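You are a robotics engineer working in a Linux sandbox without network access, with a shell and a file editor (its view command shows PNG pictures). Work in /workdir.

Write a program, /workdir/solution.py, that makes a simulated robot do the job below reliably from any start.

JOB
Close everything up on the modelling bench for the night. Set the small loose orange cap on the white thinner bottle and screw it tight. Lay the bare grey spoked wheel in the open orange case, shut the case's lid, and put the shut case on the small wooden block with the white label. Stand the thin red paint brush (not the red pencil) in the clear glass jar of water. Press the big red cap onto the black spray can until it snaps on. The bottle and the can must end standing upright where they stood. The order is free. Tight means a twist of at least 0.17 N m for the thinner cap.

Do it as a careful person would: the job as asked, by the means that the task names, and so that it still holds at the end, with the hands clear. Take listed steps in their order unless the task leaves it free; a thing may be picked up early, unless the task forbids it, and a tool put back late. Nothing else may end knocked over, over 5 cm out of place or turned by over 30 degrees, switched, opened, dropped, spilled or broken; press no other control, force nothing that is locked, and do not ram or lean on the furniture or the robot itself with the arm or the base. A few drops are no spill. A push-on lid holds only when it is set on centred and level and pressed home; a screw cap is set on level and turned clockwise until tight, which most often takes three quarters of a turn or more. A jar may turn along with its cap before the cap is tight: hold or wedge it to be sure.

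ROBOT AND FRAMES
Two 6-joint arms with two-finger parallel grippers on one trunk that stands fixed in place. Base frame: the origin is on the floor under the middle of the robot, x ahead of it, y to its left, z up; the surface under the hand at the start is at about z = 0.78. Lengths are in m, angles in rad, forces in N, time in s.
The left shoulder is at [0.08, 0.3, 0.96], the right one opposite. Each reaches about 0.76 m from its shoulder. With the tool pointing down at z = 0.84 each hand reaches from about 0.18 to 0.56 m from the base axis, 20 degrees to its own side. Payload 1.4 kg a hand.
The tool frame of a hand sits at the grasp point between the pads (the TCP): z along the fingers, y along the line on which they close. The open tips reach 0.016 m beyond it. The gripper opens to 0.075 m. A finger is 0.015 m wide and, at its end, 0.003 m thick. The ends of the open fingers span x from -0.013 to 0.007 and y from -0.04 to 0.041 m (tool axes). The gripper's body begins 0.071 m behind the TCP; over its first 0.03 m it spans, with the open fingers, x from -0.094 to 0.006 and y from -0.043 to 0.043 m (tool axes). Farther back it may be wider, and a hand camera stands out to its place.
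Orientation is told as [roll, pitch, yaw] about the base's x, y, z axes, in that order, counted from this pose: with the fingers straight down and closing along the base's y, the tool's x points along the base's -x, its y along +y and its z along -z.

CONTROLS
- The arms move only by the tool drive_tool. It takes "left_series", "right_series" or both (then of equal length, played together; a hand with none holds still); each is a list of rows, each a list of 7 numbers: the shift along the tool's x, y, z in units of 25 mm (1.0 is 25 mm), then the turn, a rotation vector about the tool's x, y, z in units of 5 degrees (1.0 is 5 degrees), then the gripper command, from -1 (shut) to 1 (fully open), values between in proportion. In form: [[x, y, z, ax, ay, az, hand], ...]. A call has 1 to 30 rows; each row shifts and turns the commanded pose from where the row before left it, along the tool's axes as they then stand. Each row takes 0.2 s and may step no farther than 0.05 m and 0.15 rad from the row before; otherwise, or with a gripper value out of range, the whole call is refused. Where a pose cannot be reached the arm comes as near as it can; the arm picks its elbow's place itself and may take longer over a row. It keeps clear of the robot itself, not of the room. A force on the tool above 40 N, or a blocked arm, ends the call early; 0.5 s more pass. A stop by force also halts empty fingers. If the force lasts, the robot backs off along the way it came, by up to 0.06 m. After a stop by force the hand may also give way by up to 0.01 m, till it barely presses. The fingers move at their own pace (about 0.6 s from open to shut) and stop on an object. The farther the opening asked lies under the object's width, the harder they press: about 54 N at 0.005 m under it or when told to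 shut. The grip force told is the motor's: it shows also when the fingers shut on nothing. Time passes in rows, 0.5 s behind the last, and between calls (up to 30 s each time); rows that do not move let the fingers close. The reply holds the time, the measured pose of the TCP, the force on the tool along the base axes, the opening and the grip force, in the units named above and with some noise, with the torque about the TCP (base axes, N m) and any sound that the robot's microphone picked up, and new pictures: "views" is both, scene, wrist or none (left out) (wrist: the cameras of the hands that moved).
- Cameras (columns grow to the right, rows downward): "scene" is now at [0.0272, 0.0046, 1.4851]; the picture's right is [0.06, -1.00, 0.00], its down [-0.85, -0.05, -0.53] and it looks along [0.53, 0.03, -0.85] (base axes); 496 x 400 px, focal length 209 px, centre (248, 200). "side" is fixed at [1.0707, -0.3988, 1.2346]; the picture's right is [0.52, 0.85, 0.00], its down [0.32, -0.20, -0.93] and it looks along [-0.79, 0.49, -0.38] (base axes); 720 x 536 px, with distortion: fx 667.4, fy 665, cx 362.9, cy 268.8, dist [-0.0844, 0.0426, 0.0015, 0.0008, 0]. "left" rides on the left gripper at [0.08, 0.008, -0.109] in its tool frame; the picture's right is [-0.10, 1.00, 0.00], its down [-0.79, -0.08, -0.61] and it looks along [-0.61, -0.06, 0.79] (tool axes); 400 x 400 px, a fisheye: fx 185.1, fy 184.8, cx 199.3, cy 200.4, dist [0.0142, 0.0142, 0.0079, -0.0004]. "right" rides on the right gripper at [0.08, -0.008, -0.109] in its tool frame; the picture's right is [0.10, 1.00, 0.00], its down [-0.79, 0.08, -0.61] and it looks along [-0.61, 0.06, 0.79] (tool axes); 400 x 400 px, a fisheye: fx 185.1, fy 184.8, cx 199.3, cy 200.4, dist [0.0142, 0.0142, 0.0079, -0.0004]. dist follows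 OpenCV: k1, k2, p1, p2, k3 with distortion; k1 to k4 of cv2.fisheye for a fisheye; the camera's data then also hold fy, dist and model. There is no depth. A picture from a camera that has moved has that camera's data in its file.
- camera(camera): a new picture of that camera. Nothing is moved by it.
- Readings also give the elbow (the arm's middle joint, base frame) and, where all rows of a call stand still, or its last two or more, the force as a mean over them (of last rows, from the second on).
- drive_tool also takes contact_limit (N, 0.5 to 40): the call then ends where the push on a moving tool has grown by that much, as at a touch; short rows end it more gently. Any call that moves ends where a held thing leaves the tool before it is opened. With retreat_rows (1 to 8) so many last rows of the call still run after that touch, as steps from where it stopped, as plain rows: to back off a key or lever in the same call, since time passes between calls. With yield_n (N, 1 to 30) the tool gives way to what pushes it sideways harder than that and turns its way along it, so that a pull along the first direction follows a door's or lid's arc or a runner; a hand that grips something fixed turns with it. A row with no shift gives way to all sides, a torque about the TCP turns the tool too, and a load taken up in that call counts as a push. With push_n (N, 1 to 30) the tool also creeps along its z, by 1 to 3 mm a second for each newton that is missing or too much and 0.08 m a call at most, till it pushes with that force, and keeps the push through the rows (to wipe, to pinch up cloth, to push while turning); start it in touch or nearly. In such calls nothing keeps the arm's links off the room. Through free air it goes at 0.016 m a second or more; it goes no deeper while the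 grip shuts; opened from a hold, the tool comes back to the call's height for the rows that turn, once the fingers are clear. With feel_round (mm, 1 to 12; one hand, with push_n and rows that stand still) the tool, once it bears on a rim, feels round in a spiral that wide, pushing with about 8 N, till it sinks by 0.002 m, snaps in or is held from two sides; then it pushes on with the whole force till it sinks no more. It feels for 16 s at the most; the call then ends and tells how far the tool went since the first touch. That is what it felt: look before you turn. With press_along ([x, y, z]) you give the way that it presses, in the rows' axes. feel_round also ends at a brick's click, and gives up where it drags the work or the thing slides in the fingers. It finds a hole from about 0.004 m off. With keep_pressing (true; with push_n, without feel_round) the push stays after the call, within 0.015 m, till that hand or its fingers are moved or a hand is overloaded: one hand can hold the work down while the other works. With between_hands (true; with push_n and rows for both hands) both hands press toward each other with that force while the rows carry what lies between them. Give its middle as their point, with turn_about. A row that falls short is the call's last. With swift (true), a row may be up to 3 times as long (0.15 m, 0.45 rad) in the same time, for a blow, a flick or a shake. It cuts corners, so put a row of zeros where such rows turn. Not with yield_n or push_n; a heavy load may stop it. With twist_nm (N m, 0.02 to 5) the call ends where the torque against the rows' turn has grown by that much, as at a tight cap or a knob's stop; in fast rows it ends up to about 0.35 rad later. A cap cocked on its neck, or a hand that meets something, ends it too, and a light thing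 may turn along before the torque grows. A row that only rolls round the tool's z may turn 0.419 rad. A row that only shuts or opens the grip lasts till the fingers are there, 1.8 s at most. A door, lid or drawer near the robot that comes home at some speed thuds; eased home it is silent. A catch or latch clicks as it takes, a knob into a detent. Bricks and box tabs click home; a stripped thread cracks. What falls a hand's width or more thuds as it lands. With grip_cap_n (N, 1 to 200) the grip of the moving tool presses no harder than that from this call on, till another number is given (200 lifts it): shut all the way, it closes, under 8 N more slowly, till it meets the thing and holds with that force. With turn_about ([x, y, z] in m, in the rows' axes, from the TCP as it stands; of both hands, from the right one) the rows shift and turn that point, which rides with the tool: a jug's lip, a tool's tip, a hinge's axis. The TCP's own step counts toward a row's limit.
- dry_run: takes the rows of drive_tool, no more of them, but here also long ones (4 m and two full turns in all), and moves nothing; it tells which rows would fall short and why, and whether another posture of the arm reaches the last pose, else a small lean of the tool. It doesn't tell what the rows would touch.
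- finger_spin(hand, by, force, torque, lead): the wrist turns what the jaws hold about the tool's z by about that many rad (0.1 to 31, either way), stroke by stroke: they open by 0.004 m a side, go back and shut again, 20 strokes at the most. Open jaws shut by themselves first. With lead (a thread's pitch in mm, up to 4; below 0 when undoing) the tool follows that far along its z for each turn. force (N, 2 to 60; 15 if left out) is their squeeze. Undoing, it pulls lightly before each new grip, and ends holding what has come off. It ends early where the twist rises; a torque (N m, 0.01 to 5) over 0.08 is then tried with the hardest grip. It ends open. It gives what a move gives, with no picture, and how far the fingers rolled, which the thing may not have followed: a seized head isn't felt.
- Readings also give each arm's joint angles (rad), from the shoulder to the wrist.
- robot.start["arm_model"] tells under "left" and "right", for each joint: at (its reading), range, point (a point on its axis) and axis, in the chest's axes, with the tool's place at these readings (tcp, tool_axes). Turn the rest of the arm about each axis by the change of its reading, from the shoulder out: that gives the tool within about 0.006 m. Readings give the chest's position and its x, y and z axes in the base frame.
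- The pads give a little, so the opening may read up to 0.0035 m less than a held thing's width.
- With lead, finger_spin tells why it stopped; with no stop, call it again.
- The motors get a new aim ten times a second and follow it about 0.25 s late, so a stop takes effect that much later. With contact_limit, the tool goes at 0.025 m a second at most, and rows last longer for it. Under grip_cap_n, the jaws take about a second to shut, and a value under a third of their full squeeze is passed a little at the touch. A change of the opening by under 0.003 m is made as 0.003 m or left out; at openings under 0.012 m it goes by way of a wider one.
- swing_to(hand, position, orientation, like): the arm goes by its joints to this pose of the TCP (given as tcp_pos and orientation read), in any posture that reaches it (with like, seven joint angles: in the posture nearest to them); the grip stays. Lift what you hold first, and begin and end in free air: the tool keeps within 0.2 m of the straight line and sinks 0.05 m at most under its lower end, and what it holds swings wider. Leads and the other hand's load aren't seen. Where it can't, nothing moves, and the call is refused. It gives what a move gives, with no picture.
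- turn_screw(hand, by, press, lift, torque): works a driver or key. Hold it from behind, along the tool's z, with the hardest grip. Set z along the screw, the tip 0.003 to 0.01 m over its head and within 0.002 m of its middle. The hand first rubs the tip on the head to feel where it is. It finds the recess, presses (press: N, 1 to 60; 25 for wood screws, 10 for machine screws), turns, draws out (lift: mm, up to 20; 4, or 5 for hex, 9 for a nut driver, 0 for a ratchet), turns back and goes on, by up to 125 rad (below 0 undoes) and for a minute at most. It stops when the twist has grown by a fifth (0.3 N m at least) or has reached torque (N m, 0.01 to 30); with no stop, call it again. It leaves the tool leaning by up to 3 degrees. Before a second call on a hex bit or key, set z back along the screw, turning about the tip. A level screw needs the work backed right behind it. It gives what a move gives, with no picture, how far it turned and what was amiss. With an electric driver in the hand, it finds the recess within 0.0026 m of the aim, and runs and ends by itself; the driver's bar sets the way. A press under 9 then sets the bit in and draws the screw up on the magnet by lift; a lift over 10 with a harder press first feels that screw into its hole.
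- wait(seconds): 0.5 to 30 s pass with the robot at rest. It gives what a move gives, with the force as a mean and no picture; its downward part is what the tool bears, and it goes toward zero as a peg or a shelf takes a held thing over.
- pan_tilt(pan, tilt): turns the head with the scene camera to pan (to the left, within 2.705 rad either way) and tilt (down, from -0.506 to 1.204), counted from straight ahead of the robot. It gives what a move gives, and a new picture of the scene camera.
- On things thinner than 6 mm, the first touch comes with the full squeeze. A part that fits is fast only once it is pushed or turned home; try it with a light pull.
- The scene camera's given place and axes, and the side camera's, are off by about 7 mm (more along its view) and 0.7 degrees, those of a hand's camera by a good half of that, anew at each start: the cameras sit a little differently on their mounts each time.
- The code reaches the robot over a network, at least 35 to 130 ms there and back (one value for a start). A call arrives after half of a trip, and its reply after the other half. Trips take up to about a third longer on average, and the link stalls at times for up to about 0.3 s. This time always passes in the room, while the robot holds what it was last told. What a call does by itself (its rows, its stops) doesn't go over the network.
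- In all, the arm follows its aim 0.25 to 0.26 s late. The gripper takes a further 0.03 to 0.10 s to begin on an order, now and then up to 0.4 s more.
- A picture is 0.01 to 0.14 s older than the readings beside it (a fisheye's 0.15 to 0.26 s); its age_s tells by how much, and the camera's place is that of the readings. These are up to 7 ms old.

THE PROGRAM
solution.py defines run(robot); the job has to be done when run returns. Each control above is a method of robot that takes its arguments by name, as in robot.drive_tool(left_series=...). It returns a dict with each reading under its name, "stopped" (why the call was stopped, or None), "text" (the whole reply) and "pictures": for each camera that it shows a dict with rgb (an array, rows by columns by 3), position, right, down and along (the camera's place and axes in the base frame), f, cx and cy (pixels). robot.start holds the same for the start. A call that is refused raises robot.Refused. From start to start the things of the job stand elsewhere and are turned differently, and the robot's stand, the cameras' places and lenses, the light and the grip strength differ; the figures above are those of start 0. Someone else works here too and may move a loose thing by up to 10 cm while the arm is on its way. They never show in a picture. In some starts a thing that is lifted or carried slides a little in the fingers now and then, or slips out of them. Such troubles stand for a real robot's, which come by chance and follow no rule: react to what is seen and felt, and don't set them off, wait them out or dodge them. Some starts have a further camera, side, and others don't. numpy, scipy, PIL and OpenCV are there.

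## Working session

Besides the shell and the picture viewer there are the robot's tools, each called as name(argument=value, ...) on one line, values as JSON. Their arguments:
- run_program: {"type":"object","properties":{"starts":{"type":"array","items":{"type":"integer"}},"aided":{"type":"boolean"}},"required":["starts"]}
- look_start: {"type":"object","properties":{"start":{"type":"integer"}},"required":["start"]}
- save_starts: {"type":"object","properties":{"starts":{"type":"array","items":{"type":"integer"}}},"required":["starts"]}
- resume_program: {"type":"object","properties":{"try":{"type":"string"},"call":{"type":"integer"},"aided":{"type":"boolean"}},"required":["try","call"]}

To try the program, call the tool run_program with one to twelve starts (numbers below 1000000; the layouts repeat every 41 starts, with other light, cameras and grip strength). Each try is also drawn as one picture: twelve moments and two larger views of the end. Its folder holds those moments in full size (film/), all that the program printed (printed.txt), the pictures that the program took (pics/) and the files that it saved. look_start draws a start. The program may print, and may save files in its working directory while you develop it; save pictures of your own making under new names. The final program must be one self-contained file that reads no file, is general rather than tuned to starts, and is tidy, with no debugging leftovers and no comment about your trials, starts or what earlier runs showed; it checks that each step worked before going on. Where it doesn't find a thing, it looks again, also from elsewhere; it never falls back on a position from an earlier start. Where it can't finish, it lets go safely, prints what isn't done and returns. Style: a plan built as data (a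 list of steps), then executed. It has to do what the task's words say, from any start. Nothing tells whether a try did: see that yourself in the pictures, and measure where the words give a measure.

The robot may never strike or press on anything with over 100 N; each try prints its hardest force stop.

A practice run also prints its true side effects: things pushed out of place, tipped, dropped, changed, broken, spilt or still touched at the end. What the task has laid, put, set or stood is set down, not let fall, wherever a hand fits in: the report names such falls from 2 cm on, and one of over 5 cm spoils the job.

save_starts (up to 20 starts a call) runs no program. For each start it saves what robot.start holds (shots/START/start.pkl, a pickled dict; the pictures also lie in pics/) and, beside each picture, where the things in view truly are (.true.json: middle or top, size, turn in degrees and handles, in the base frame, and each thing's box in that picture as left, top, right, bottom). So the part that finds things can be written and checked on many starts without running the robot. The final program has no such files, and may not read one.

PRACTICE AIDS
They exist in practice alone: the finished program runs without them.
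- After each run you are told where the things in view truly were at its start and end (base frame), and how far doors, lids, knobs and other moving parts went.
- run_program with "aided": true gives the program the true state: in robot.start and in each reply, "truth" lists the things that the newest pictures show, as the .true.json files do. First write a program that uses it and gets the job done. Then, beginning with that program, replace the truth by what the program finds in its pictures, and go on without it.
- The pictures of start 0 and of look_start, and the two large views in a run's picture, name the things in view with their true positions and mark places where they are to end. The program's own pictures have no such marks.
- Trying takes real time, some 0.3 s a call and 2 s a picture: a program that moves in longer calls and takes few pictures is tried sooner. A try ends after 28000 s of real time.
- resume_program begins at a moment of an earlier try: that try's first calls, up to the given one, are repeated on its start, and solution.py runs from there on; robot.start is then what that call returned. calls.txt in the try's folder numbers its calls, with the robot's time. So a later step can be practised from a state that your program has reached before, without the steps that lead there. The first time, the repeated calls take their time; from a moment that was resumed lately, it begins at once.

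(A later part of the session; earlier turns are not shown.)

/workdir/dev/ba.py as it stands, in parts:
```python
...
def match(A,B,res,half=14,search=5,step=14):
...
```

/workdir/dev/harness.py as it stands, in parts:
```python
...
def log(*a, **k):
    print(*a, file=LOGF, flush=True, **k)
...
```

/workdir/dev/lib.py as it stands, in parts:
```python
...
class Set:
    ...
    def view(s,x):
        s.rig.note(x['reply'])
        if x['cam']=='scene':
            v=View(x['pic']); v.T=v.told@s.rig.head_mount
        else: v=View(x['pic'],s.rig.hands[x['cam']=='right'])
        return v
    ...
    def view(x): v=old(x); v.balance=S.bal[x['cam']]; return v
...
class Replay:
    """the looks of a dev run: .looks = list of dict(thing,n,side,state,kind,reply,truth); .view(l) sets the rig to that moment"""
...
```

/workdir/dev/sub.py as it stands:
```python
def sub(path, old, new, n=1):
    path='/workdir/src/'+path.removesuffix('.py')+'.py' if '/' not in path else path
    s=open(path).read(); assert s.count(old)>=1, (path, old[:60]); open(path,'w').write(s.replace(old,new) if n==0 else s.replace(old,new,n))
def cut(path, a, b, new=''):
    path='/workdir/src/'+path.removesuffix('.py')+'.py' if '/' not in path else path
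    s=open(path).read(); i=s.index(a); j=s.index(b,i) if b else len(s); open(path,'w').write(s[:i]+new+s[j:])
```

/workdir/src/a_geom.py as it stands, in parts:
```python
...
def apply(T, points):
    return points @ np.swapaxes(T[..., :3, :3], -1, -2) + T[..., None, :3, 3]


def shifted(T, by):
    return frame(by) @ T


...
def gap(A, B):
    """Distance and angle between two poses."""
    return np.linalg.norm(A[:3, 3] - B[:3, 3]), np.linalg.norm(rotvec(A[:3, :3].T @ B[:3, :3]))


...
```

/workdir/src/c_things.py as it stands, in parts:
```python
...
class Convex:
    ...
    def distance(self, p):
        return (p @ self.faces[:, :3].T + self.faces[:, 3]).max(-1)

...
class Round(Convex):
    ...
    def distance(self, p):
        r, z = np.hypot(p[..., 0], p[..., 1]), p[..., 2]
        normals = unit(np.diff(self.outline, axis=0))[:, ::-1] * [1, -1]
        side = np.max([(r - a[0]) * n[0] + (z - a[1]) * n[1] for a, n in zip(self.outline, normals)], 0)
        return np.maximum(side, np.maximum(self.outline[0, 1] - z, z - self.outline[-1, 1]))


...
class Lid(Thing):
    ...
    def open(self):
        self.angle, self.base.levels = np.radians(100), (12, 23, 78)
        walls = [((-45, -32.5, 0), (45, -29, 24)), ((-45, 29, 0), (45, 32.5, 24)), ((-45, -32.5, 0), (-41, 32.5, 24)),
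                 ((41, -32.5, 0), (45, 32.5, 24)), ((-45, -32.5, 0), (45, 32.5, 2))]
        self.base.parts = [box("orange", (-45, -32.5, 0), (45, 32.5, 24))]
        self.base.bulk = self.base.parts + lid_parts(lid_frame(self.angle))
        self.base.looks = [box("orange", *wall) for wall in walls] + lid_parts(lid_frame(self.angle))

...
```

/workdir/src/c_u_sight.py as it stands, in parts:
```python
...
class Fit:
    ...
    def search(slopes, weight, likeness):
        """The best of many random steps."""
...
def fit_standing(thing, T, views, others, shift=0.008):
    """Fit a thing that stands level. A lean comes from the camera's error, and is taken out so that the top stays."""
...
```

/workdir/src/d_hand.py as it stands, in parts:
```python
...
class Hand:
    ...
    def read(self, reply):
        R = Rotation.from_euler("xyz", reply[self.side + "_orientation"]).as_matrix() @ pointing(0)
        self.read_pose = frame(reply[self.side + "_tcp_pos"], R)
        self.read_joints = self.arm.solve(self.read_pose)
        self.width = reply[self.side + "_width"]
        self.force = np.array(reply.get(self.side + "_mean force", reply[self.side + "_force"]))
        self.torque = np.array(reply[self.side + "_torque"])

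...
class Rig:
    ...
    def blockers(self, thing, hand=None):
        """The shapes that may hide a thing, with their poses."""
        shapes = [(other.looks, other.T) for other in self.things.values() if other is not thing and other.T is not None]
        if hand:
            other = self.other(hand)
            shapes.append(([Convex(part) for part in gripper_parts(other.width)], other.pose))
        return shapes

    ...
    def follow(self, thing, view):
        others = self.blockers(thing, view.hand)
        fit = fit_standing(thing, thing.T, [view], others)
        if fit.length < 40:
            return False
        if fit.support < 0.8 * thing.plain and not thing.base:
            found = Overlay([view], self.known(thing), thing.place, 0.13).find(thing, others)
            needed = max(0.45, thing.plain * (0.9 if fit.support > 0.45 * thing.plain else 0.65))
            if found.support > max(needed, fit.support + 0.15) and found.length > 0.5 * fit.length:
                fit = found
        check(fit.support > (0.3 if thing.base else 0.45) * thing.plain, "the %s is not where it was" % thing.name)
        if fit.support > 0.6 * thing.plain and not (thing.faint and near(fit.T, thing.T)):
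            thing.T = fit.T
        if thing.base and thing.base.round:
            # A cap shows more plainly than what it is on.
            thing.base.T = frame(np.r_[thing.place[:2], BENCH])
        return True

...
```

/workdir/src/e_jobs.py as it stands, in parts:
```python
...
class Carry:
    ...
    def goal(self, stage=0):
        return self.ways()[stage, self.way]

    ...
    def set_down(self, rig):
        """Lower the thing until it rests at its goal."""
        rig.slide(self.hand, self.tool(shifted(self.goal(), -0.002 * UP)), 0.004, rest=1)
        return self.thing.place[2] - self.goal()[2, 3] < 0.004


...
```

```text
truly, parts that move: parts case lid turns from 0 (shut) to 115 (open) degrees: 100 at the start, -0 to 100.9 on the way, -0 at the end; timer dial turns from 0 (shut) to 355 (open) degrees: 0 at the start, 0 to 0 on the way, 0 at the end; left mouse button turns from 0 (shut) to 2 (open) degrees: -0 at the start, -0 to -0 on the way, -0 at the end; right mouse button turns from 0 (shut) to 2 (open) degrees: -0 at the start, -0 to -0 on the way, -0 at the end; tweezer leg turns from 0 (shut) to 6 (open) degrees: -0 at the start, -0 to -0 on the way, -0 at the end; nipper handle turns from 0 (shut) to 18 (open) degrees: -0 at the start, -0 to -0 on the way, -0 at the end; lamp head turns from -25 (shut) to 45 (open) degrees: 0 at the start, 0 to 0 on the way, 0 at the end

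start 96: the program ran to its end; ended at 458 s after 241 calls; force stops 0; side effects: none; picture: runs/032_start96/film.png
truly, at the start (base frame, m): thinner bottle middle [0.35, -0.146, 0.838], turned -156.0 degrees; grey spoked wheel middle [0.37, -0.293, 0.787], turned 112.0 degrees; parts case top [0.374, -0.035, 0.782], turned 75.0 degrees; parts case lid middle [0.334, -0.024, 0.839], turned to 100.0 degrees (shut 0.0, open 115.0); orange parts case middle [0.374, -0.035, 0.792], turned 75.0 degrees; wooden display base middle [0.492, 0.001, 0.789], turned -172.0 degrees; red paint brush middle [0.264, 0.216, 0.783], turned -83.0 degrees; rinsing jar middle [0.635, 0.152, 0.822], turned 139.0 degrees; spray can middle [0.41, 0.19, 0.869], turned 116.0 degrees; lid middle [0.5, 0.26, 0.806], turned -90.0 degrees; thinner cap middle [0.46, -0.22, 0.787], turned -90.0 degrees; timer dial middle [0.575, -0.335, 0.828], turned to 0.0 degrees (shut 0.0, open 355.0); kitchen timer middle [0.575, -0.335, 0.797], turned -90.0 degrees; black computer mouse middle [0.63, -0.219, 0.801], turned -87.0 degrees; steel parts dish middle [0.595, -0.455, 0.801], turned -90.0 degrees; right mouse button middle [0.656, -0.235, 0.81], turned to -0.0 degrees (shut 0.0, open 2.0)
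truly, at the end (base frame, m): thinner bottle middle [0.353, -0.149, 0.838], turned -164.0 degrees; grey spoked wheel middle [0.495, -0.001, 0.805], turned -148.0 degrees; parts case top [0.494, -0.002, 0.798], turned -172.0 degrees; parts case lid middle [0.493, -0.001, 0.822], turned to -0.0 degrees (shut 0.0, open 115.0); orange parts case middle [0.494, -0.002, 0.808], turned -172.0 degrees; wooden display base middle [0.492, 0.001, 0.789], turned -173.0 degrees; red paint brush middle [0.655, 0.148, 0.856], turned 171.0 degrees; rinsing jar middle [0.635, 0.152, 0.822], turned 139.0 degrees; spray can middle [0.409, 0.19, 0.869], turned 116.0 degrees; instruction sheet middle [0.36, -0.62, 0.78], its own corners [[0.267, -0.775, 0.78], [0.474, -0.76, 0.78], [0.453, -0.465, 0.78], [0.246, -0.48, 0.781]], 100% lying open; tweezer leg middle [0.537, -0.659, 0.784], turned to -0.0 degrees (shut 0.0, open 6.0); wooden stirrer middle [0.557, 0.605, 0.781], turned -88.0 degrees; pencil middle [0.6, -0.575, 0.784], turned -2.0 degrees; yellow paint brush middle [0.592, 0.591, 0.782], turned -96.0 degrees; lid middle [0.409, 0.19, 0.953], turned -10.0 degrees; steel parts dish middle [0.595, -0.455, 0.801], turned -90.0 degrees
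truly, parts that move: parts case lid turns from 0 (shut) to 115 (open) degrees: 100 at the start, -0 to 100.1 on the way, -0 at the end; timer dial turns from 0 (shut) to 355 (open) degrees: 0 at the start, 0 to 0 on the way, 0 at the end; right mouse button turns from 0 (shut) to 2 (open) degrees: -0 at the start, -0 to -0 on the way, -0 at the end; left mouse button turns from 0 (shut) to 2 (open) degrees: -0 at the start, -0 to -0 on the way, -0 at the end; tweezer leg turns from 0 (shut) to 6 (open) degrees: -0 at the start, -0 to -0 on the way, -0 at the end; scroll wheel turns from 0 (shut) to 360 (open) degrees: 0 at the start, 0 to 0 on the way, 0 at the end; lamp head turns from -25 (shut) to 45 (open) degrees: 0 at the start, 0 to 0 on the way, 0 at the end

start 98: the program ran to its end; ended at 444 s after 241 calls; force stops 0; side effects: none; picture: runs/032_start98/film.png
truly, at the start (base frame, m): thinner bottle middle [0.397, -0.215, 0.838], turned 173.0 degrees; grey spoked wheel middle [0.352, -0.136, 0.787], turned -126.0 degrees; parts case top [0.325, -0.013, 0.782], turned 16.0 degrees; parts case lid middle [0.314, 0.027, 0.839], turned to 100.0 degrees (shut 0.0, open 115.0); orange parts case middle [0.325, -0.013, 0.792], turned 16.0 degrees; wooden display base middle [0.47, -0.028, 0.789], turned 174.0 degrees; red paint brush middle [0.36, 0.361, 0.783], turned 142.0 degrees; rinsing jar middle [0.61, 0.25, 0.822], turned -90.0 degrees; spray can middle [0.436, 0.217, 0.869], turned 150.0 degrees; thinner cap middle [0.46, -0.17, 0.787], turned -90.0 degrees; timer dial middle [0.575, -0.285, 0.828], turned to 0.0 degrees (shut 0.0, open 355.0); kitchen timer middle [0.575, -0.285, 0.797], turned -90.0 degrees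; lid middle [0.5, 0.31, 0.806], turned -90.0 degrees; steel parts dish middle [0.595, -0.405, 0.801], turned -90.0 degrees; black computer mouse middle [0.63, -0.169, 0.801], turned -87.0 degrees; instruction sheet middle [0.36, -0.57, 0.78], its own corners [[0.267, -0.725, 0.78], [0.474, -0.71, 0.78], [0.453, -0.415, 0.78], [0.246, -0.43, 0.781]], 100% lying open
truly, at the end (base frame, m): thinner bottle middle [0.397, -0.218, 0.838], turned 172.0 degrees; grey spoked wheel middle [0.469, -0.026, 0.806], turned 89.0 degrees; parts case top [0.471, -0.026, 0.799], turned 85.0 degrees; parts case lid middle [0.473, -0.026, 0.822], turned to -0.0 degrees (shut 0.0, open 115.0); orange parts case middle [0.471, -0.026, 0.809], turned 85.0 degrees; wooden display base middle [0.47, -0.028, 0.789], turned 175.0 degrees; red paint brush middle [0.626, 0.237, 0.856], turned 150.0 degrees; rinsing jar middle [0.61, 0.25, 0.822], turned -90.0 degrees; spray can middle [0.435, 0.217, 0.869], turned 151.0 degrees; instruction sheet middle [0.36, -0.57, 0.78], its own corners [[0.267, -0.725, 0.78], [0.474, -0.71, 0.78], [0.453, -0.415, 0.78], [0.246, -0.43, 0.781]], 100% lying open; tweezer leg middle [0.537, -0.609, 0.784], turned to -0.0 degrees (shut 0.0, open 6.0); steel tweezers middle [0.543, -0.617, 0.784], turned -90.0 degrees; wooden stirrer middle [0.557, 0.655, 0.781], turned -88.0 degrees; thinner cap middle [0.397, -0.218, 0.892], turned 29.0 degrees; lid middle [0.435, 0.217, 0.953], turned -32.0 degrees; pencil middle [0.6, -0.525, 0.784], turned -2.0 degrees
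truly, parts that move: parts case lid turns from 0 (shut) to 115 (open) degrees: 100 at the start, -0 to 100 on the way, -0 at the end; timer dial turns from 0 (shut) to 355 (open) degrees: 0 at the start, 0 to 0 on the way, 0 at the end; right mouse button turns from 0 (shut) to 2 (open) degrees: -0 at the start, -0 to -0 on the way, -0 at the end; tweezer leg turns from 0 (shut) to 6 (open) degrees: -0 at the start, -0 to -0 on the way, -0 at the end; left mouse button turns from 0 (shut) to 2 (open) degrees: -0 at the start, -0 to -0 on the way, -0 at the end; scroll wheel turns from 0 (shut) to 360 (open) degrees: 0 at the start, 0 to 0 on the way, 0 at the end; lamp head turns from -25 (shut) to 45 (open) degrees: 0 at the start, 0 to 0 on the way, 0 at the end

start 99: the program ran to its end; ended at 438 s after 225 calls; force stops 0; side effects: none; picture: runs/032_start99/film.png
truly, at the start (base frame, m): thinner bottle middle [0.426, -0.16, 0.838], turned 127.0 degrees; grey spoked wheel middle [0.274, -0.306, 0.787], turned -72.0 degrees; parts case top [0.307, -0.066, 0.782], turned 50.0 degrees; parts case lid middle [0.276, -0.039, 0.839], turned to 100.0 degrees (shut 0.0, open 115.0); orange parts case middle [0.307, -0.066, 0.792], turned 50.0 degrees; wooden display base middle [0.468, 0.013, 0.79], turned 89.0 degrees; red paint brush middle [0.325, 0.161, 0.783], turned -90.0 degrees; rinsing jar middle [0.56, 0.15, 0.822], turned -90.0 degrees; spray can middle [0.425, 0.12, 0.869], turned -90.0 degrees; thinner cap middle [0.41, -0.27, 0.787], turned -90.0 degrees; lid middle [0.45, 0.21, 0.806], turned -90.0 degrees; timer dial middle [0.525, -0.385, 0.828], turned to 0.0 degrees (shut 0.0, open 355.0); kitchen timer middle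 [0.525, -0.385, 0.797], turned -90.0 degrees; black computer mouse middle [0.58, -0.269, 0.801], turned -87.0 degrees; right mouse button middle [0.606, -0.285, 0.81], turned to -0.0 degrees (shut 0.0, open 2.0); left mouse button middle [0.603, -0.25, 0.81], turned to -0.0 degrees (shut 0.0, open 2.0)
truly, at the end (base frame, m): thinner bottle middle [0.427, -0.161, 0.838], turned 126.0 degrees; grey spoked wheel middle [0.47, 0.017, 0.808], turned -118.0 degrees; parts case top [0.469, 0.018, 0.8], turned 0.0 degrees; parts case lid middle [0.468, 0.017, 0.824], turned to -0.0 degrees (shut 0.0, open 115.0); orange parts case middle [0.469, 0.018, 0.81], turned 0.0 degrees; wooden display base middle [0.468, 0.013, 0.79], turned 89.0 degrees; red paint brush middle [0.575, 0.136, 0.856], turned 138.0 degrees; rinsing jar middle [0.56, 0.15, 0.822], turned -90.0 degrees; spray can middle [0.424, 0.12, 0.869], turned -91.0 degrees; instruction sheet middle [0.31, -0.67, 0.78], its own corners [[0.217, -0.825, 0.78], [0.424, -0.81, 0.78], [0.403, -0.515, 0.78], [0.196, -0.53, 0.781]], 100% lying open; wooden stirrer middle [0.507, 0.555, 0.781], turned -88.0 degrees; tweezer leg middle [0.487, -0.709, 0.784], turned to -0.0 degrees (shut 0.0, open 6.0); yellow paint brush middle [0.542, 0.541, 0.782], turned -96.0 degrees; steel parts dish middle [0.545, -0.505, 0.801], turned -90.0 degrees; pencil middle [0.55, -0.625, 0.784], turned -2.0 degrees; timer dial middle [0.525, -0.385, 0.828], turned to 0.0 degrees (shut 0.0, open 355.0)
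truly, parts that move: parts case lid turns from 0 (shut) to 115 (open) degrees: 100 at the start, -0 to 100 on the way, -0 at the end; timer dial turns from 0 (shut) to 355 (open) degrees: 0 at the start, 0 to 0 on the way, 0 at the end; right mouse button turns from 0 (shut) to 2 (open) degrees: -0 at the start, -0 to -0 on the way, -0 at the end; left mouse button turns from 0 (shut) to 2 (open) degrees: -0 at the start, -0 to -0 on the way, -0 at the end; scroll wheel turns from 0 (shut) to 360 (open) degrees: 0 at the start, 0 to 0 on the way, 0 at the end; tweezer leg turns from 0 (shut) to 6 (open) degrees: -0 at the start, -0 to -0 on the way, -0 at the end; lamp head turns from -25 (shut) to 45 (open) degrees: 0 at the start, 0 to 0 on the way, 0 at the end

start 100: the program ran to its end; ended at 773 s after 418 calls; force stops 0; side effects: none; picture: runs/032_start100/film.png
truly, at the start (base frame, m): thinner bottle middle [0.484, -0.28, 0.838], turned 63.0 degrees; grey spoked wheel middle [0.289, -0.132, 0.787], turned -48.0 degrees; parts case top [0.34, -0.027, 0.782], turned 154.0 degrees; parts case lid middle [0.322, -0.064, 0.839], turned to 100.0 degrees (shut 0.0, open 115.0); orange parts case middle [0.34, -0.027, 0.792], turned 154.0 degrees; wooden display base middle [0.523, -0.093, 0.789], turned 6.0 degrees; red paint brush middle [0.272, 0.269, 0.783], turned -110.0 degrees; rinsing jar middle [0.678, 0.164, 0.822], turned -74.0 degrees; spray can middle [0.417, 0.209, 0.869], turned -97.0 degrees; lid middle [0.5, 0.26, 0.806], turned -90.0 degrees; instruction sheet middle [0.36, -0.62, 0.78], its own corners [[0.267, -0.775, 0.78], [0.474, -0.76, 0.78], [0.453, -0.465, 0.78], [0.246, -0.48, 0.781]], 100% lying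 open; pencil middle [0.6, -0.575, 0.784], turned -2.0 degrees; steel parts dish middle [0.595, -0.455, 0.801], turned -90.0 degrees; timer dial middle [0.575, -0.335, 0.828], turned to 0.0 degrees (shut 0.0, open 355.0); narrow sprue middle [0.698, 0.257, 0.787], turned -90.0 degrees; kitchen timer middle [0.575, -0.335, 0.797], turned -90.0 degrees
truly, at the end (base frame, m): thinner bottle middle [0.483, -0.288, 0.838], turned 62.0 degrees; grey spoked wheel middle [0.522, -0.094, 0.806], turned 37.0 degrees; parts case top [0.523, -0.093, 0.799], turned 96.0 degrees; parts case lid middle [0.524, -0.092, 0.822], turned to -0.0 degrees (shut 0.0, open 115.0); orange parts case middle [0.523, -0.093, 0.809], turned 96.0 degrees; wooden display base middle [0.523, -0.093, 0.789], turned 6.0 degrees; red paint brush middle [0.694, 0.152, 0.856], turned 149.0 degrees; rinsing jar middle [0.678, 0.164, 0.822], turned -74.0 degrees; spray can middle [0.416, 0.209, 0.869], turned -96.0 degrees; instruction sheet middle [0.36, -0.62, 0.78], its own corners [[0.267, -0.775, 0.78], [0.474, -0.76, 0.78], [0.453, -0.465, 0.78], [0.246, -0.48, 0.781]], 100% lying open; tweezer leg middle [0.537, -0.659, 0.784], turned to -0.0 degrees (shut 0.0, open 6.0); wooden stirrer middle [0.557, 0.605, 0.781], turned -88.0 degrees; thinner cap middle [0.483, -0.288, 0.892], turned -145.0 degrees; lid middle [0.416, 0.209, 0.953], turned -4.0 degrees; yellow paint brush middle [0.592, 0.591, 0.782], turned -96.0 degrees; pencil middle [0.6, -0.575, 0.784], turned -2.0 degrees
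truly, parts that move: parts case lid turns from 0 (shut) to 115 (open) degrees: 100 at the start, -0 to 100.2 on the way, -0 at the end; timer dial turns from 0 (shut) to 355 (open) degrees: 0 at the start, 0 to 0 on the way, 0 at the end; right mouse button turns from 0 (shut) to 2 (open) degrees: -0 at the start, -0 to -0 on the way, -0 at the end; left mouse button turns from 0 (shut) to 2 (open) degrees: -0 at the start, -0 to -0 on the way, -0 at the end; tweezer leg turns from 0 (shut) to 6 (open) degrees: -0 at the start, -0 to -0 on the way, -0 at the end; scroll wheel turns from 0 (shut) to 360 (open) degrees: 0 at the start, 0 to 0 on the way, 0 at the end; lamp head turns from -25 (shut) to 45 (open) degrees: 0 at the start, 0 to 0 on the way, 0 at the end
Trouble in the step to lay the wheel in the case: the wheel does not go into the case

start 102: the program ran to its end; ended at 492 s after 272 calls; force stops 0; side effects: none; picture: runs/032_start102/film.png
truly, at the start (base frame, m): thinner bottle middle [0.461, -0.181, 0.838], turned 128.0 degrees; grey spoked wheel middle [0.356, -0.239, 0.787], turned 179.0 degrees; parts case top [0.371, -0.106, 0.782], turned 80.0 degrees; parts case lid middle [0.33, -0.099, 0.839], turned to 100.0 degrees (shut 0.0, open 115.0); orange parts case middle [0.371, -0.106, 0.792], turned 80.0 degrees; wooden display base middle [0.508, -0.026, 0.789], turned 88.0 degrees; red paint brush middle [0.301, 0.332, 0.783], turned 138.0 degrees; rinsing jar middle [0.61, 0.15, 0.822], turned -90.0 degrees; spray can middle [0.457, 0.087, 0.869], turned -162.0 degrees; thinner cap middle [0.46, -0.27, 0.787], turned -90.0 degrees; lid middle [0.5, 0.21, 0.806], turned -90.0 degrees; timer dial middle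 [0.575, -0.385, 0.828], turned to 0.0 degrees (shut 0.0, open 355.0); kitchen timer middle [0.575, -0.385, 0.797], turned -90.0 degrees; black computer mouse middle [0.63, -0.269, 0.801], turned -87.0 degrees; left mouse button middle [0.653, -0.25, 0.81], turned to -0.0 degrees (shut 0.0, open 2.0); steel parts dish middle [0.595, -0.505, 0.801], turned -90.0 degrees
truly, at the end (base frame, m): thinner bottle middle [0.462, -0.185, 0.838], turned 128.0 degrees; grey spoked wheel middle [0.513, -0.027, 0.806], turned -103.0 degrees; parts case top [0.511, -0.026, 0.799], turned 178.0 degrees; parts case lid middle [0.51, -0.025, 0.822], turned to -0.0 degrees (shut 0.0, open 115.0); orange parts case middle [0.51, -0.026, 0.809], turned 178.0 degrees; wooden display base middle [0.508, -0.026, 0.789], turned 88.0 degrees; red paint brush middle [0.628, 0.141, 0.856], turned 159.0 degrees; rinsing jar middle [0.61, 0.15, 0.822], turned -90.0 degrees; spray can middle [0.457, 0.088, 0.869], turned -162.0 degrees; instruction sheet middle [0.36, -0.67, 0.78], its own corners [[0.267, -0.825, 0.78], [0.474, -0.81, 0.78], [0.453, -0.515, 0.78], [0.246, -0.53, 0.781]], 100% lying open; wooden stirrer middle [0.557, 0.555, 0.781], turned -88.0 degrees; tweezer leg middle [0.537, -0.709, 0.784], turned to -0.0 degrees (shut 0.0, open 6.0); yellow paint brush middle [0.592, 0.541, 0.782], turned -96.0 degrees; steel parts dish middle [0.595, -0.505, 0.801], turned -90.0 degrees; pencil middle [0.6, -0.625, 0.784], turned -2.0 degrees; timer dial middle [0.575, -0.385, 0.828], turned to 0.0 degrees (shut 0.0, open 355.0)
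truly, parts that move: parts case lid turns from 0 (shut) to 115 (open) degrees: 100 at the start, -0 to 100 on the way, -0 at the end; timer dial turns from 0 (shut) to 355 (open) degrees: 0 at the start, 0 to 0 on the way, 0 at the end; left mouse button turns from 0 (shut) to 2 (open) degrees: -0 at the start, -0 to -0 on the way, -0 at the end; right mouse button turns from 0 (shut) to 2 (open) degrees: -0 at the start, -0 to -0 on the way, -0 at the end; tweezer leg turns from 0 (shut) to 6 (open) degrees: -0 at the start, -0 to -0 on the way, -0 at the end; nipper handle turns from 0 (shut) to 18 (open) degrees: -0 at the start, -0 to -0 on the way, -0 at the end; lamp head turns from -25 (shut) to 45 (open) degrees: 0 at the start, 0 to 0 on the way, 0 at the end
```

```bash
cd /workdir; python3 dev/sum.py 032 | cut -c1-170; grep -h "down gap" runs/032_*/log.txt | awk '{n=$3; g=$NF; if(g>m[n])m[n]=g; s[n]+=g; c[n]++} END{for(k in m) print k, m[k], s[k]/c[k], c[k]}'; for s in 83 90 93; do echo "--- $s"; grep -B7 TROUBLE runs/032_start$s/log.txt | grep -v hidden | cut -c1-150; done
```

```text
032_start100 cap z892 red z953 bottle 8 can 1 blk 0 jar 0 tw [0.3, 0.3, 0.35, 0.52] 5 gap [-0.9] lid ['0.06'] brush ['0.87'] Fmax 14#274 {} stock TROUBLE the wheel does n
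032_start102 cap z892 red z953 bottle 4 can 1 blk 0 jar 0 tw [0.2, 0.28, 0.32, 0.44] 4 gap [-2.8] lid ['0.08'] brush ['0.79'] Fmax 12#259 {'orange cap': 0.64} stock
032_start83 cap z892 red z953 bottle 7 can 0 blk 0 jar 0 tw [0.21, 0.26, 0.24, 0.41] 4 gap [-1.2] lid ['0.00'] brush ['0.92'] Fmax 14#257 {'wheel': 0.1} stock grey spoked
032_start90 cap z892 red z953 bottle 4 can 1 blk 0 jar 0 tw [0.18, 0.27, 0.38, 0.53] 4 gap [1.4] lid ['0.21'] brush ['0.58'] Fmax 19#286 {'brush': 0.37} stock red paint b
032_start91 cap z892 red z953 bottle 3 can 1 blk 0 jar 0 tw [0.28, 0.48] 2 gap [1.5] lid ['0.09'] brush ['0.83'] Fmax 12#223 {} stock
032_start92 cap z892 red z953 bottle 2 can 0 blk 0 jar 0 tw [0.29, 0.32, 0.36, 0.48] 5 gap [-1.8] lid ['0.12'] brush ['0.57'] Fmax 13#233 {'jar': 0.67} stock
032_start93 cap z892 red z953 bottle 4 can 0 blk 0 jar 0 tw [0.19, 0.29, 0.4, 0.57] 4 gap [-1.5] lid ['0.11'] brush ['0.90'] Fmax 11#241 {'hwheel': 0.68} stock TROUBLE no
032_start94 cap z892 red z953 bottle 4 can 6 blk 0 jar 0 tw [0.27, 0.28, 0.31, 0.48] 5 gap [-0.9] lid ['0.07'] brush ['0.82'] Fmax 14#93 {} stock
032_start95 cap z892 red z953 bottle 5 can 1 blk 0 jar 0 tw [0.27, 0.4, 0.43] 3 gap [-3.2] lid ['0.08'] brush ['0.91'] Fmax 12#265 {} stock
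032_start96 cap z892 red z953 bottle 4 can 1 blk 0 jar 0 tw [0.19, 0.37, 0.53] 3 gap [-1.1] lid ['0.09'] brush ['0.92'] Fmax 14#211 {} stock
032_start98 cap z892 red z953 bottle 3 can 1 blk 0 jar 0 tw [0.09, 0.25, 0.41] 3 gap [-2.1] lid ['0.12'] brush ['0.92'] Fmax 14#208 {} stock
032_start99 cap z892 red z953 bottle 1 can 1 blk 0 jar 0 tw [0.2, 0.3, 0.32, 0.44] 4 gap [-1.8] lid ['0.08'] brush ['0.94'] Fmax 13#113 {} stock
orange 4 2 12
wheel 3 2 13
red 5 2.33333 12
case 3 1.58333 12
brush 4 1.76923 13
--- 83
  #56 t118  r n15 p[ 247 -581 1019] F[ 4 -2  2] w44.9 g0   
===== lay the wheel in the case
plan wheel 1.83 right q [  6.  21. 124.  36.  -1.  15.] [ 44.  24. 119.  38.  -1. -82.]
plan wheel 1.83 right q [  6.  21. 124.  36.  -1.  15.] [ 44.  24. 119.  38.  -1. -82.]
  #57 t123  r n13 p[ 312 -261  850] F[2 0 2] w74.9 g0   
  #58 t124  r n2 p[ 312 -261  850] F[ 2 -1  1] w74.9 g0   pic
      =  wheel e[-33  54   1] tilt0/0 sup 0.09/170 0.95/81 
TROUBLE the wheel is not where it was
--- 90
plan brush 0.80 left q [-35.  31. 108.  42.  -1.  16.] [-38.  25. 118.  39.  -1. 104.]
  #232 t424  l n18 p[321 130 850] F[0 0 2] w29.2 g0   
  #233 t425  l n2 p[320 130 850] F[1 0 1] w29.2 g0   pic
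      =  brush e[-2 -4 -1] yaw-0 tilt0/0 sup 0.83/304 
  #234 t427  l n5 p[324 130 817] F[ 0 -1  2] w29.2 g0   
  #235 t428  l n2 p[324 130 817] F[-1  0  2] w29.2 g0   pic
      =  brush e[-56  37   0] yaw2 tilt0/30 sup 0.19/197 0.37/302 
TROUBLE the brush is not where it was
--- 93
  #67 t140  r n2 p[320 -75 834] F[ 0 -2 -2] w54.9 g57   
  #68 t143  r n9 p[321 -75 804] F[0 1 3] w54.9 g57   
  #69 t144  r n3 p[320 -75 803] F[0 0 2] w62.7 g0   
  #70 t146  r n6 p[320 -77 846] F[ 0  1 -3] w62.7 g0   
  #71 t147  r n2 p[320 -77 846] F[ 0  1 -2] w62.7 g0   pic
      =  case e[ 0  1 -1] yaw1 tilt0/0 sup 0.70/781 
      =  wheel e[-1  3  0] tilt0/0 sup 0.93/101 
TROUBLE no free way for the right arm
```

```bash
cd /workdir && sed -n '/lay the wheel/,/TROUBLE/p' runs/032_start100/log.txt | sed '/TROUBLE/q' | grep -v "hidden\|n2 p.*g[0-9]*   $" | cut -c1-120 | head -70
```

```text
===== lay the wheel in the case
plan wheel 2.03 right q [ 23.  13. 138.  25.  -9. 104.] [ 48.  52.  72.  64.   3. -15.]
plan wheel 2.03 right q [ 23.  13. 138.  25.  -9. 104.] [ 48.  52.  72.  64.   3. -15.]
  #126 t225  r n17 p[ 290 -131  850] F[ 3 -1  1] w74.9 g0   
  #127 t226  r n2 p[ 290 -131  850] F[3 0 0] w74.9 g0   pic
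      =  wheel e[-1  2  0] tilt0/0 sup 0.94/157 
  #128 t227  r n4 p[ 290 -128  825] F[ 1 -1  2] w74.9 g0   
  #129 t228  r n2 p[ 290 -128  825] F[ 0 -1  2] w74.9 g0   pic
      =  wheel e[-1  2  0] tilt0/0 sup 0.93/176 
  #130 t230  r n6 p[ 289 -128  802] F[0 0 2] w74.9 g0   
   down gap wheel 2
  #132 t233  r n3 p[ 286 -132  798] F[0 0 1] w55.0 g52   
  #133 t234  r n4 p[ 286 -132  815] F[ 2 -1 -4] w55.0 g52   
  #134 t235  r n2 p[ 286 -132  815] F[ 0 -1 -2] w55.0 g52   pic
      = held wheel e[-1  1 -1] tilt0/1 sup 0.92/133 0.92/133 
  #135 t236  r n3 p[ 286 -134  849] F[ 2  2 -4] w55.0 g52   
   route 3 
  #136 t242  r n16 p[311 -63 980] F[-5 -5 -2] w55.0 g52   
  #137 t246  r n15 p[337 -22 846] F[-5 -6  0] w55.0 g52   
  #138 t247  r n2 p[337 -22 846] F[-2 -3  1] w55.0 g52   pic
      = held wheel e[-4  1  2] tilt1/2 sup 0.89/140 0.89/140 
      =  case e[-5  2  0] yaw1 tilt0/0 sup 0.67/768 
  #139 t249  r n3 p[336 -19 829] F[-3 -4  0] w55.0 g52   
  #144 t254  r n2 p[339 -17 830] F[1 2 1] w55.0 g52   pic
      = held wheel e[-3  1  2] tilt1/2 sup 0.88/139 0.87/137 
      =  case e[-3  1  1] yaw0 tilt0/0 sup 0.71/889 
  #149 t259  r n2 p[339 -19 829] F[3 4 0] w55.0 g52   pic
      = held wheel e[-4  2  2] tilt1/1 sup 0.88/137 0.88/137 
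      =  case e[-3  2  1] yaw0 tilt0/0 sup 0.69/845 
  #150 t262  r n9 p[340 -17 804] F[-2 -2  5] w55.0 g52   
  #151 t263  r n4 p[340 -18 828] F[ 1  0 -1] w55.0 g52   
  #156 t268  r n2 p[339 -20 830] F[-1 -1  0] w55.0 g52   pic
      = held wheel e[-3  1  2] tilt0/2 sup 0.88/137 0.87/137 
      =  case e[-3  0  0] yaw0 tilt0/0 sup 0.70/883 
  #157 t271  r n10 p[340 -16 805] F[1 1 4] w55.0 g52   
  #158 t273  r n4 p[339 -19 826] F[-1  0 -2] w55.0 g52   
  #160 t275  r n2 p[339 -19 830] F[ 1  1 -2] w55.0 g52   pic
      = held wheel e[-3  1  2] tilt0/2 sup 0.89/139 0.89/140 
      =  case e[-2  1  0] yaw0 tilt0/0 sup 0.70/891 
  #161 t278  r n10 p[340 -16 805] F[1 0 5] w55.0 g52   
  #162 t279  r n4 p[339 -19 827] F[ 1  2 -2] w55.0 g52   
  #164 t281  r n2 p[339 -19 829] F[ 0  0 -2] w55.0 g52   pic
      = held wheel e[-3  1  3] tilt0/2 sup 0.89/139 0.89/140 
      =  case e[-2  1  0] yaw-1 tilt0/0 sup 0.70/893 
  #165 t284  r n9 p[339 -16 804] F[2 1 5] w55.0 g52   
TROUBLE the wheel does not go into the case
```

```bash
cd /workdir && sed -n '/set the orange/,/lay the wheel/p' runs/032_start100/log.txt | grep -v "hidden\|n[234] p" | cut -c1-110 | awk 'NR>8' | grep -v "held orange" | head -50; for r in runs/03[0-2]_*; do echo -n "$(sed -n '/set the orange/,/===== [ls]/p' $r/log.txt | grep -c ' n\(19\|2[0-4]\) p.* w2[45]') "; done; echo; cat dev/t41.py | head -30
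```

```text
      =  orange cap e[-3 -1  0] tilt0/0 sup 0.73/127 
   route 8 level
  #28 t90  r n24 p[ 481 -264  949] F[ 1  0 -2] w25.0 g52   
      =  bottle e[ 0 -1  2] tilt0/0 sup 0.74/244 
      =  bottle e[1 3 1] tilt0/0 sup 0.73/242 
      =  bottle e[0 2 1] tilt0/0 sup 0.76/211 
      =  bottle e[1 0 2] tilt0/0 sup 0.75/199 
      =  bottle e[0 2 1] tilt0/0 sup 0.75/213 
  #47 t115  r n20 p[ 485 -274  916] F[ 6 -2  7] w25.0 g52   
      =  bottle e[ 1 -1  1] tilt0/0 sup 0.77/133 
  #50 t120  r n11 p[ 481 -262  930] F[-3 -1 -2] w25.0 g52   
      =  bottle e[0 1 1] tilt0/0 sup 0.73/244 
      =  bottle e[0 2 1] tilt0/0 sup 0.73/242 
      =  bottle e[0 3 1] tilt0/0 sup 0.73/240 
      =  bottle e[0 0 2] tilt0/0 sup 0.78/201 
      =  bottle e[0 0 1] tilt0/0 sup 0.76/210 
      =  bottle e[ 1 -2  2] tilt0/0 sup 0.77/198 
  #78 t154  r n20 p[ 488 -279  916] F[ 6 -2  6] w25.0 g52   
      =  bottle e[0 2 0] tilt0/0 sup 0.68/177 
  #81 t159  r n11 p[ 482 -258  926] F[-4 -2 -1] w25.0 g52   
      =  bottle e[0 1 1] tilt0/0 sup 0.75/224 
      =  bottle e[0 0 1] tilt0/0 sup 0.73/232 
      =  bottle e[0 1 1] tilt0/0 sup 0.74/240 
      =  bottle e[0 1 1] tilt0/0 sup 0.76/223 
      =  bottle e[0 2 1] tilt0/0 sup 0.76/210 
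  #102 t185  r n20 p[ 486 -271  916] F[ 3 -1  5] w25.0 g52   
      =  bottle e[1 0 1] tilt0/0 sup 0.79/131 
  #105 t191  r n11 p[ 483 -262  931] F[ 0 -1  1] w25.0 g52   
      =  bottle e[0 2 1] tilt0/0 sup 0.73/245 
      =  bottle e[0 2 1] tilt0/0 sup 0.76/215 
      =  bottle e[ 0 -1  1] tilt0/0 sup 0.78/199 
      =  bottle e[ 0 -2  2] tilt0/0 sup 0.79/201 
  #120 t210  r n20 p[ 486 -279  908] F[ 4 -1  4] w25.0 g53   
      =  bottle e[0 2 0] tilt0/1 sup 0.82/125 
      =  bottle e[0 1 1] tilt0/0 sup 0.81/135 
      =  orange cap e[ 1 -1 -3] tilt0/0 sup 0.87/109 
  #125 t219  r n12 p[ 250 -578 1021] F[ 1 -2  3] w44.8 g0   
===== lay the wheel in the case
1 1 3 1 1 2 2 1 2 1 2 1 1 1 1 1 1 3 1 2 1 1 1 1 5 2 1 1 1 1 1 1 1 1 1 1 
import re,glob,sys,numpy as np
np.set_printoptions(precision=1,suppress=True)
for f in sorted(sum([glob.glob(f'/workdir/runs/{n}_*/log.txt') for n in sys.argv[1:]],[])):
    L=open(f).read().split('\n'); step=''
    for i,l in enumerate(L):
        if l.startswith('====='): step=l
        if 'set the orange' in step and re.search(r' [lr] n(20|2[1-9]) .*w2[45]',l) and '=  bottle' in L[i-1]+L[i-2]+L[i-3]+L[i-4]+L[i-5]:
            v=lambda s,k: np.array(re.search(k+r'\[([^\]]*)\]',s).group(1).split(),float)
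            j=max(k for k in range(i) if '=  bottle' in L[k]); p0=v(L[max(k for k in range(i) if ' p[' in L[k])],'p'); p1=v(l,'p')
            d=(p1-p0)[:2]; d/=np.linalg.norm(d); e=v(L[j],'e')-v(L[j-1],'e')
            ok='w4' in L[i+4]
            print(f.split('/')[3],'x %.1f y %.1f z %.1f'%(e[:2]@d,e[1]*d[0]-e[0]*d[1],e[2]),'dz',p1[2]-p0[2],'move %.0f'%np.linalg.norm((p1-p0)[:2]),'OK' if ok else 'fail',L[j].split('sup')[1])
```

```bash
cd /workdir && python3 - <<'E'
exec(open('/workdir/dev/sub.py').read())
sub('e_jobs','self.goal()[2, 3] < 0.004','self.goal()[2, 3] < 0.007')
sub('d_hand','found.length > 0.5 * fit.length','found.length > 0.4 * fit.length')
import re,glob,collections
import numpy as np
C=collections.defaultdict(list)
for f in sorted(glob.glob('/workdir/runs/0[23]*/log.txt')):
    if f.split('/')[3][:3]<'024': continue
    step=''; last=''
    for l in open(f):
        if l.startswith('====='): step=l[6:16]
        if 'TROUBLE' in l: break
        if ' p[' in l: last=l
        m=re.match(r'\s+=\s+([a-z ]+?) e\[([^\]]*)\].*',l)
        if m and not m.group(1).startswith('held'):
            e=np.linalg.norm(np.array(m.group(2).split(),float)); mv=re.search(r'moved (\d+)',l); mv=int(mv.group(1)) if mv else 0
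            if max(e,mv)>18: C[m.group(1)].append('%s:%d%s'%(f.split('/')[3].replace('_start','/'),max(e,mv),'!'*int(e>18))); break
for k,v in C.items(): print(k,len(v),*v)
E
```

```text
brush 5 024/56:53 025/45:809! 026/44:70 026/45:57 032/90:67!
wheel 5 025/51:81! 029/66:78 029/72:83! 030/82:66 032/83:63!
block 1 030/80:118!
orange cap 1 030/85:28!
case 1 030/88:64
```

```bash
cd /workdir && cat > dev/t74.py <<'E'
exec(open('/workdir/dev/lib.py').read())
# would a moved target be found, refused, or wrongly accepted?
import collections
res=collections.defaultdict(list); rng=np.random.default_rng(1)
for run in sorted(glob.glob('/workdir/runs/%s_*'%sys.argv[1]))[int(sys.argv[3])::2]:
    R=Replay(run.split('/')[-1])
    for name in sys.argv[2].split(','):
        L=[l for l in R.looks if l['thing']==name and l['kind']=='follow']
        if not L: continue
        l=L[0]
        for k in range(5):
            v=R.view(l); rig=R.rig; th=rig.things[name]; T=th.T
            for _ in range(50):
                a=rng.uniform(0,6.28); d=rng.uniform(.02,.1); T2=shifted(T,np.array([np.cos(a),np.sin(a),0])*d)
                if all(o.distance(apply(T2,th.outline)).min()>0 for o in rig.things.values() if o is not th and o.T is not None and o.base is not th and not any(h.load is o for h in rig.hands)): break
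            th.T=T2
            try:
                ok=rig.follow(th,v); e=gap(th.T,T)[0]
                r='unseen' if not ok else 'found' if e<0.015 else 'WRONG'
                if r=='WRONG': print(run[-8:],name,'d %.0f e %.0f sup %.2f'%(d*1e3,e*1e3,fit_standing(th,th.T,[v],rig.blockers(th,v.hand)).support))
            except Trouble: r='trouble'
            res[name].append(r)
for k,v in res.items(): print(k,collections.Counter(v))
E
(timeout 560 python3 dev/t74.py 032 jar,block,bottle,can,case 0 > /tmp/a0.txt &  timeout 560 python3 dev/t74.py 032 jar,block,bottle,can,case 1 > /tmp/a1.txt; wait); cat /tmp/a0.txt /tmp/a1.txt | sort -k2,2 | cut -c1-100
```

```text
block Counter({'found': 15, 'WRONG': 12, 'trouble': 3})
block Counter({'found': 25, 'WRONG': 5})
bottle Counter({'found': 22, 'WRONG': 7, 'trouble': 1})
bottle Counter({'found': 28, 'WRONG': 2})
can Counter({'found': 11, 'WRONG': 10, 'trouble': 9})
can Counter({'found': 12, 'trouble': 9, 'WRONG': 9})
case Counter({'found': 25, 'WRONG': 2, 'trouble': 2, 'unseen': 1})
case Counter({'found': 28, 'WRONG': 2})
jar Counter({'trouble': 17, 'WRONG': 7, 'found': 6})
jar Counter({'trouble': 25, 'WRONG': 4, 'found': 1})
_start83 block d 21 e 22 sup 0.42
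_start90 block d 33 e 28 sup 0.35
_start90 block d 34 e 33 sup 0.35
_start90 block d 54 e 45 sup 0.37
_start92 block d 31 e 22 sup 0.30
_start92 block d 32 e 32 sup 0.21
_start92 block d 52 e 52 sup 0.23
_start94 block d 58 e 53 sup 0.47
_start95 block d 31 e 38 sup 0.41
_start95 block d 34 e 19 sup 0.54
_start95 block d 63 e 53 sup 0.35
_start95 block d 84 e 27 sup 0.65
_start96 block d 23 e 33 sup 0.35
_start96 block d 41 e 43 sup 0.29
_start99 block d 31 e 35 sup 0.39
start102 block d 42 e 39 sup 0.40
start102 block d 78 e 78 sup 0.22
_start92 bottle d 51 e 51 sup 0.22
_start92 bottle d 79 e 66 sup 0.29
_start92 bottle d 87 e 87 sup 0.26
_start92 bottle d 88 e 88 sup 0.23
_start95 bottle d 49 e 40 sup 0.38
_start95 bottle d 68 e 44 sup 0.39
_start96 bottle d 22 e 16 sup 0.59
_start96 bottle d 27 e 16 sup 0.59
_start99 bottle d 25 e 16 sup 0.57
_start83 can d 25 e 36 sup 0.49
_start83 can d 33 e 39 sup 0.47
_start90 can d 39 e 39 sup 0.35
_start92 can d 49 e 49 sup 0.20
_start93 can d 51 e 51 sup 0.19
_start93 can d 58 e 58 sup 0.21
_start94 can d 35 e 35 sup 0.24
_start94 can d 61 e 64 sup 0.31
_start94 can d 66 e 66 sup 0.27
_start94 can d 69 e 69 sup 0.24
_start95 can d 23 e 23 sup 0.21
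_start95 can d 27 e 27 sup 0.34
_start99 can d 39 e 39 sup 0.26
_start99 can d 62 e 62 sup 0.19
_start99 can d 63 e 63 sup 0.21
start100 can d 25 e 25 sup 0.32
start100 can d 29 e 29 sup 0.31
start100 can d 62 e 62 sup 0.22
start100 can d 82 e 82 sup 0.23
_start91 case d 79 e 79 sup 0.36
_start95 case d 47 e 65 sup 0.56
start102 case d 43 e 43 sup 0.32
start102 case d 54 e 50 sup 0.48
_start90 jar d 25 e 26 sup 0.29
_start90 jar d 37 e 187 sup 0.47
_start90 jar d 40 e 40 sup 0.20
_start90 jar d 94 e 94 sup 0.24
_start91 jar d 39 e 39 sup 0.22
_start91 jar d 54 e 54 sup 0.26
_start92 jar d 60 e 60 sup 0.21
_start94 jar d 70 e 70 sup 0.22
_start95 jar d 35 e 35 sup 0.22
_start96 jar d 84 e 84 sup 0.23
_start98 jar d 29 e 29 sup 0.23
```

```bash
cd /workdir && python3 - <<'E'
import re,glob,collections
import numpy as np
np.set_printoptions(precision=2)
C=collections.defaultdict(list)
for f in sorted(glob.glob('/workdir/runs/03*/log.txt')):
    seen=set()
    for l in open(f):
        m=re.match(r'\s+=\s+([a-z ]+?) e\[([^\]]*)\].* sup ([\d.]+)/(\d+)',l)
        if m and np.linalg.norm(np.array(m.group(2).split(),float))<12 and int(m.group(4))>40: C[m.group(1)].append(float(m.group(3)))
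for k,v in C.items(): print(k,len(v),np.percentile(v,[0,2,10,50,90]))
exec(open('/workdir/dev/sub.py').read())
sub('d_hand','if fit.support < 0.8 * thing.plain and not thing.base:','if fit.support < max(0.8 * thing.plain, 0.6) and not thing.base:')
E
(timeout 560 python3 dev/t74.py 032 jar,block,bottle,can,case 0 > /tmp/a0.txt &  timeout 560 python3 dev/t74.py 032 jar,block,bottle,can,case 1 > /tmp/a1.txt; wait); grep -h Counter /tmp/a0.txt /tmp/a1.txt | sort; grep -h "start.*\(block\|bottle\|case\)" /tmp/a0.txt /tmp/a1.txt | sort -k2,2
```

```text
orange cap 375 [0.5  0.58 0.71 0.86 0.9 ]
held orange cap 278 [0.63 0.69 0.74 0.86 0.91]
bottle 279 [0.41 0.45 0.55 0.67 0.76]
wheel 114 [0.1  0.74 0.83 0.93 0.97]
held wheel 132 [0.17 0.65 0.72 0.89 0.96]
red cap 164 [0.81 0.85 0.9  0.96 0.98]
held red cap 166 [0.83 0.86 0.89 0.95 0.98]
can 110 [0.27 0.33 0.43 0.47 0.56]
brush 100 [0.72 0.75 0.76 0.8  0.84]
held brush 111 [0.67 0.68 0.72 0.8  0.89]
jar 70 [0.23 0.24 0.3  0.41 0.48]
case 396 [0.13 0.56 0.62 0.71 0.77]
held case 77 [0.56 0.57 0.67 0.75 0.83]
block 69 [0.32 0.37 0.43 0.51 0.6 ]
block Counter({'found': 17, 'WRONG': 10, 'trouble': 3})
block Counter({'found': 26, 'WRONG': 4})
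bottle Counter({'found': 23, 'WRONG': 6, 'trouble': 1})
bottle Counter({'found': 30})
can Counter({'found': 11, 'WRONG': 10, 'trouble': 9})
can Counter({'found': 12, 'trouble': 9, 'WRONG': 9})
case Counter({'found': 25, 'WRONG': 2, 'trouble': 2, 'unseen': 1})
case Counter({'found': 28, 'WRONG': 2})
jar Counter({'trouble': 17, 'WRONG': 7, 'found': 6})
jar Counter({'trouble': 25, 'WRONG': 4, 'found': 1})
_start90 block d 54 e 45 sup 0.37
_start92 block d 31 e 22 sup 0.30
_start92 block d 32 e 32 sup 0.21
_start92 block d 52 e 52 sup 0.23
_start94 block d 58 e 53 sup 0.47
_start95 block d 31 e 27 sup 0.65
_start95 block d 34 e 19 sup 0.54
_start95 block d 63 e 27 sup 0.65
_start95 block d 84 e 27 sup 0.65
_start96 block d 23 e 33 sup 0.35
_start96 block d 41 e 43 sup 0.29
_start99 block d 31 e 35 sup 0.39
start102 block d 42 e 67 sup 0.62
start102 block d 78 e 78 sup 0.22
_start92 bottle d 51 e 51 sup 0.22
_start92 bottle d 79 e 66 sup 0.29
_start92 bottle d 87 e 87 sup 0.26
_start92 bottle d 88 e 88 sup 0.23
_start96 bottle d 22 e 16 sup 0.59
_start96 bottle d 27 e 16 sup 0.59
_start91 case d 79 e 79 sup 0.36
_start95 case d 47 e 65 sup 0.56
start102 case d 43 e 43 sup 0.32
start102 case d 54 e 50 sup 0.48
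```

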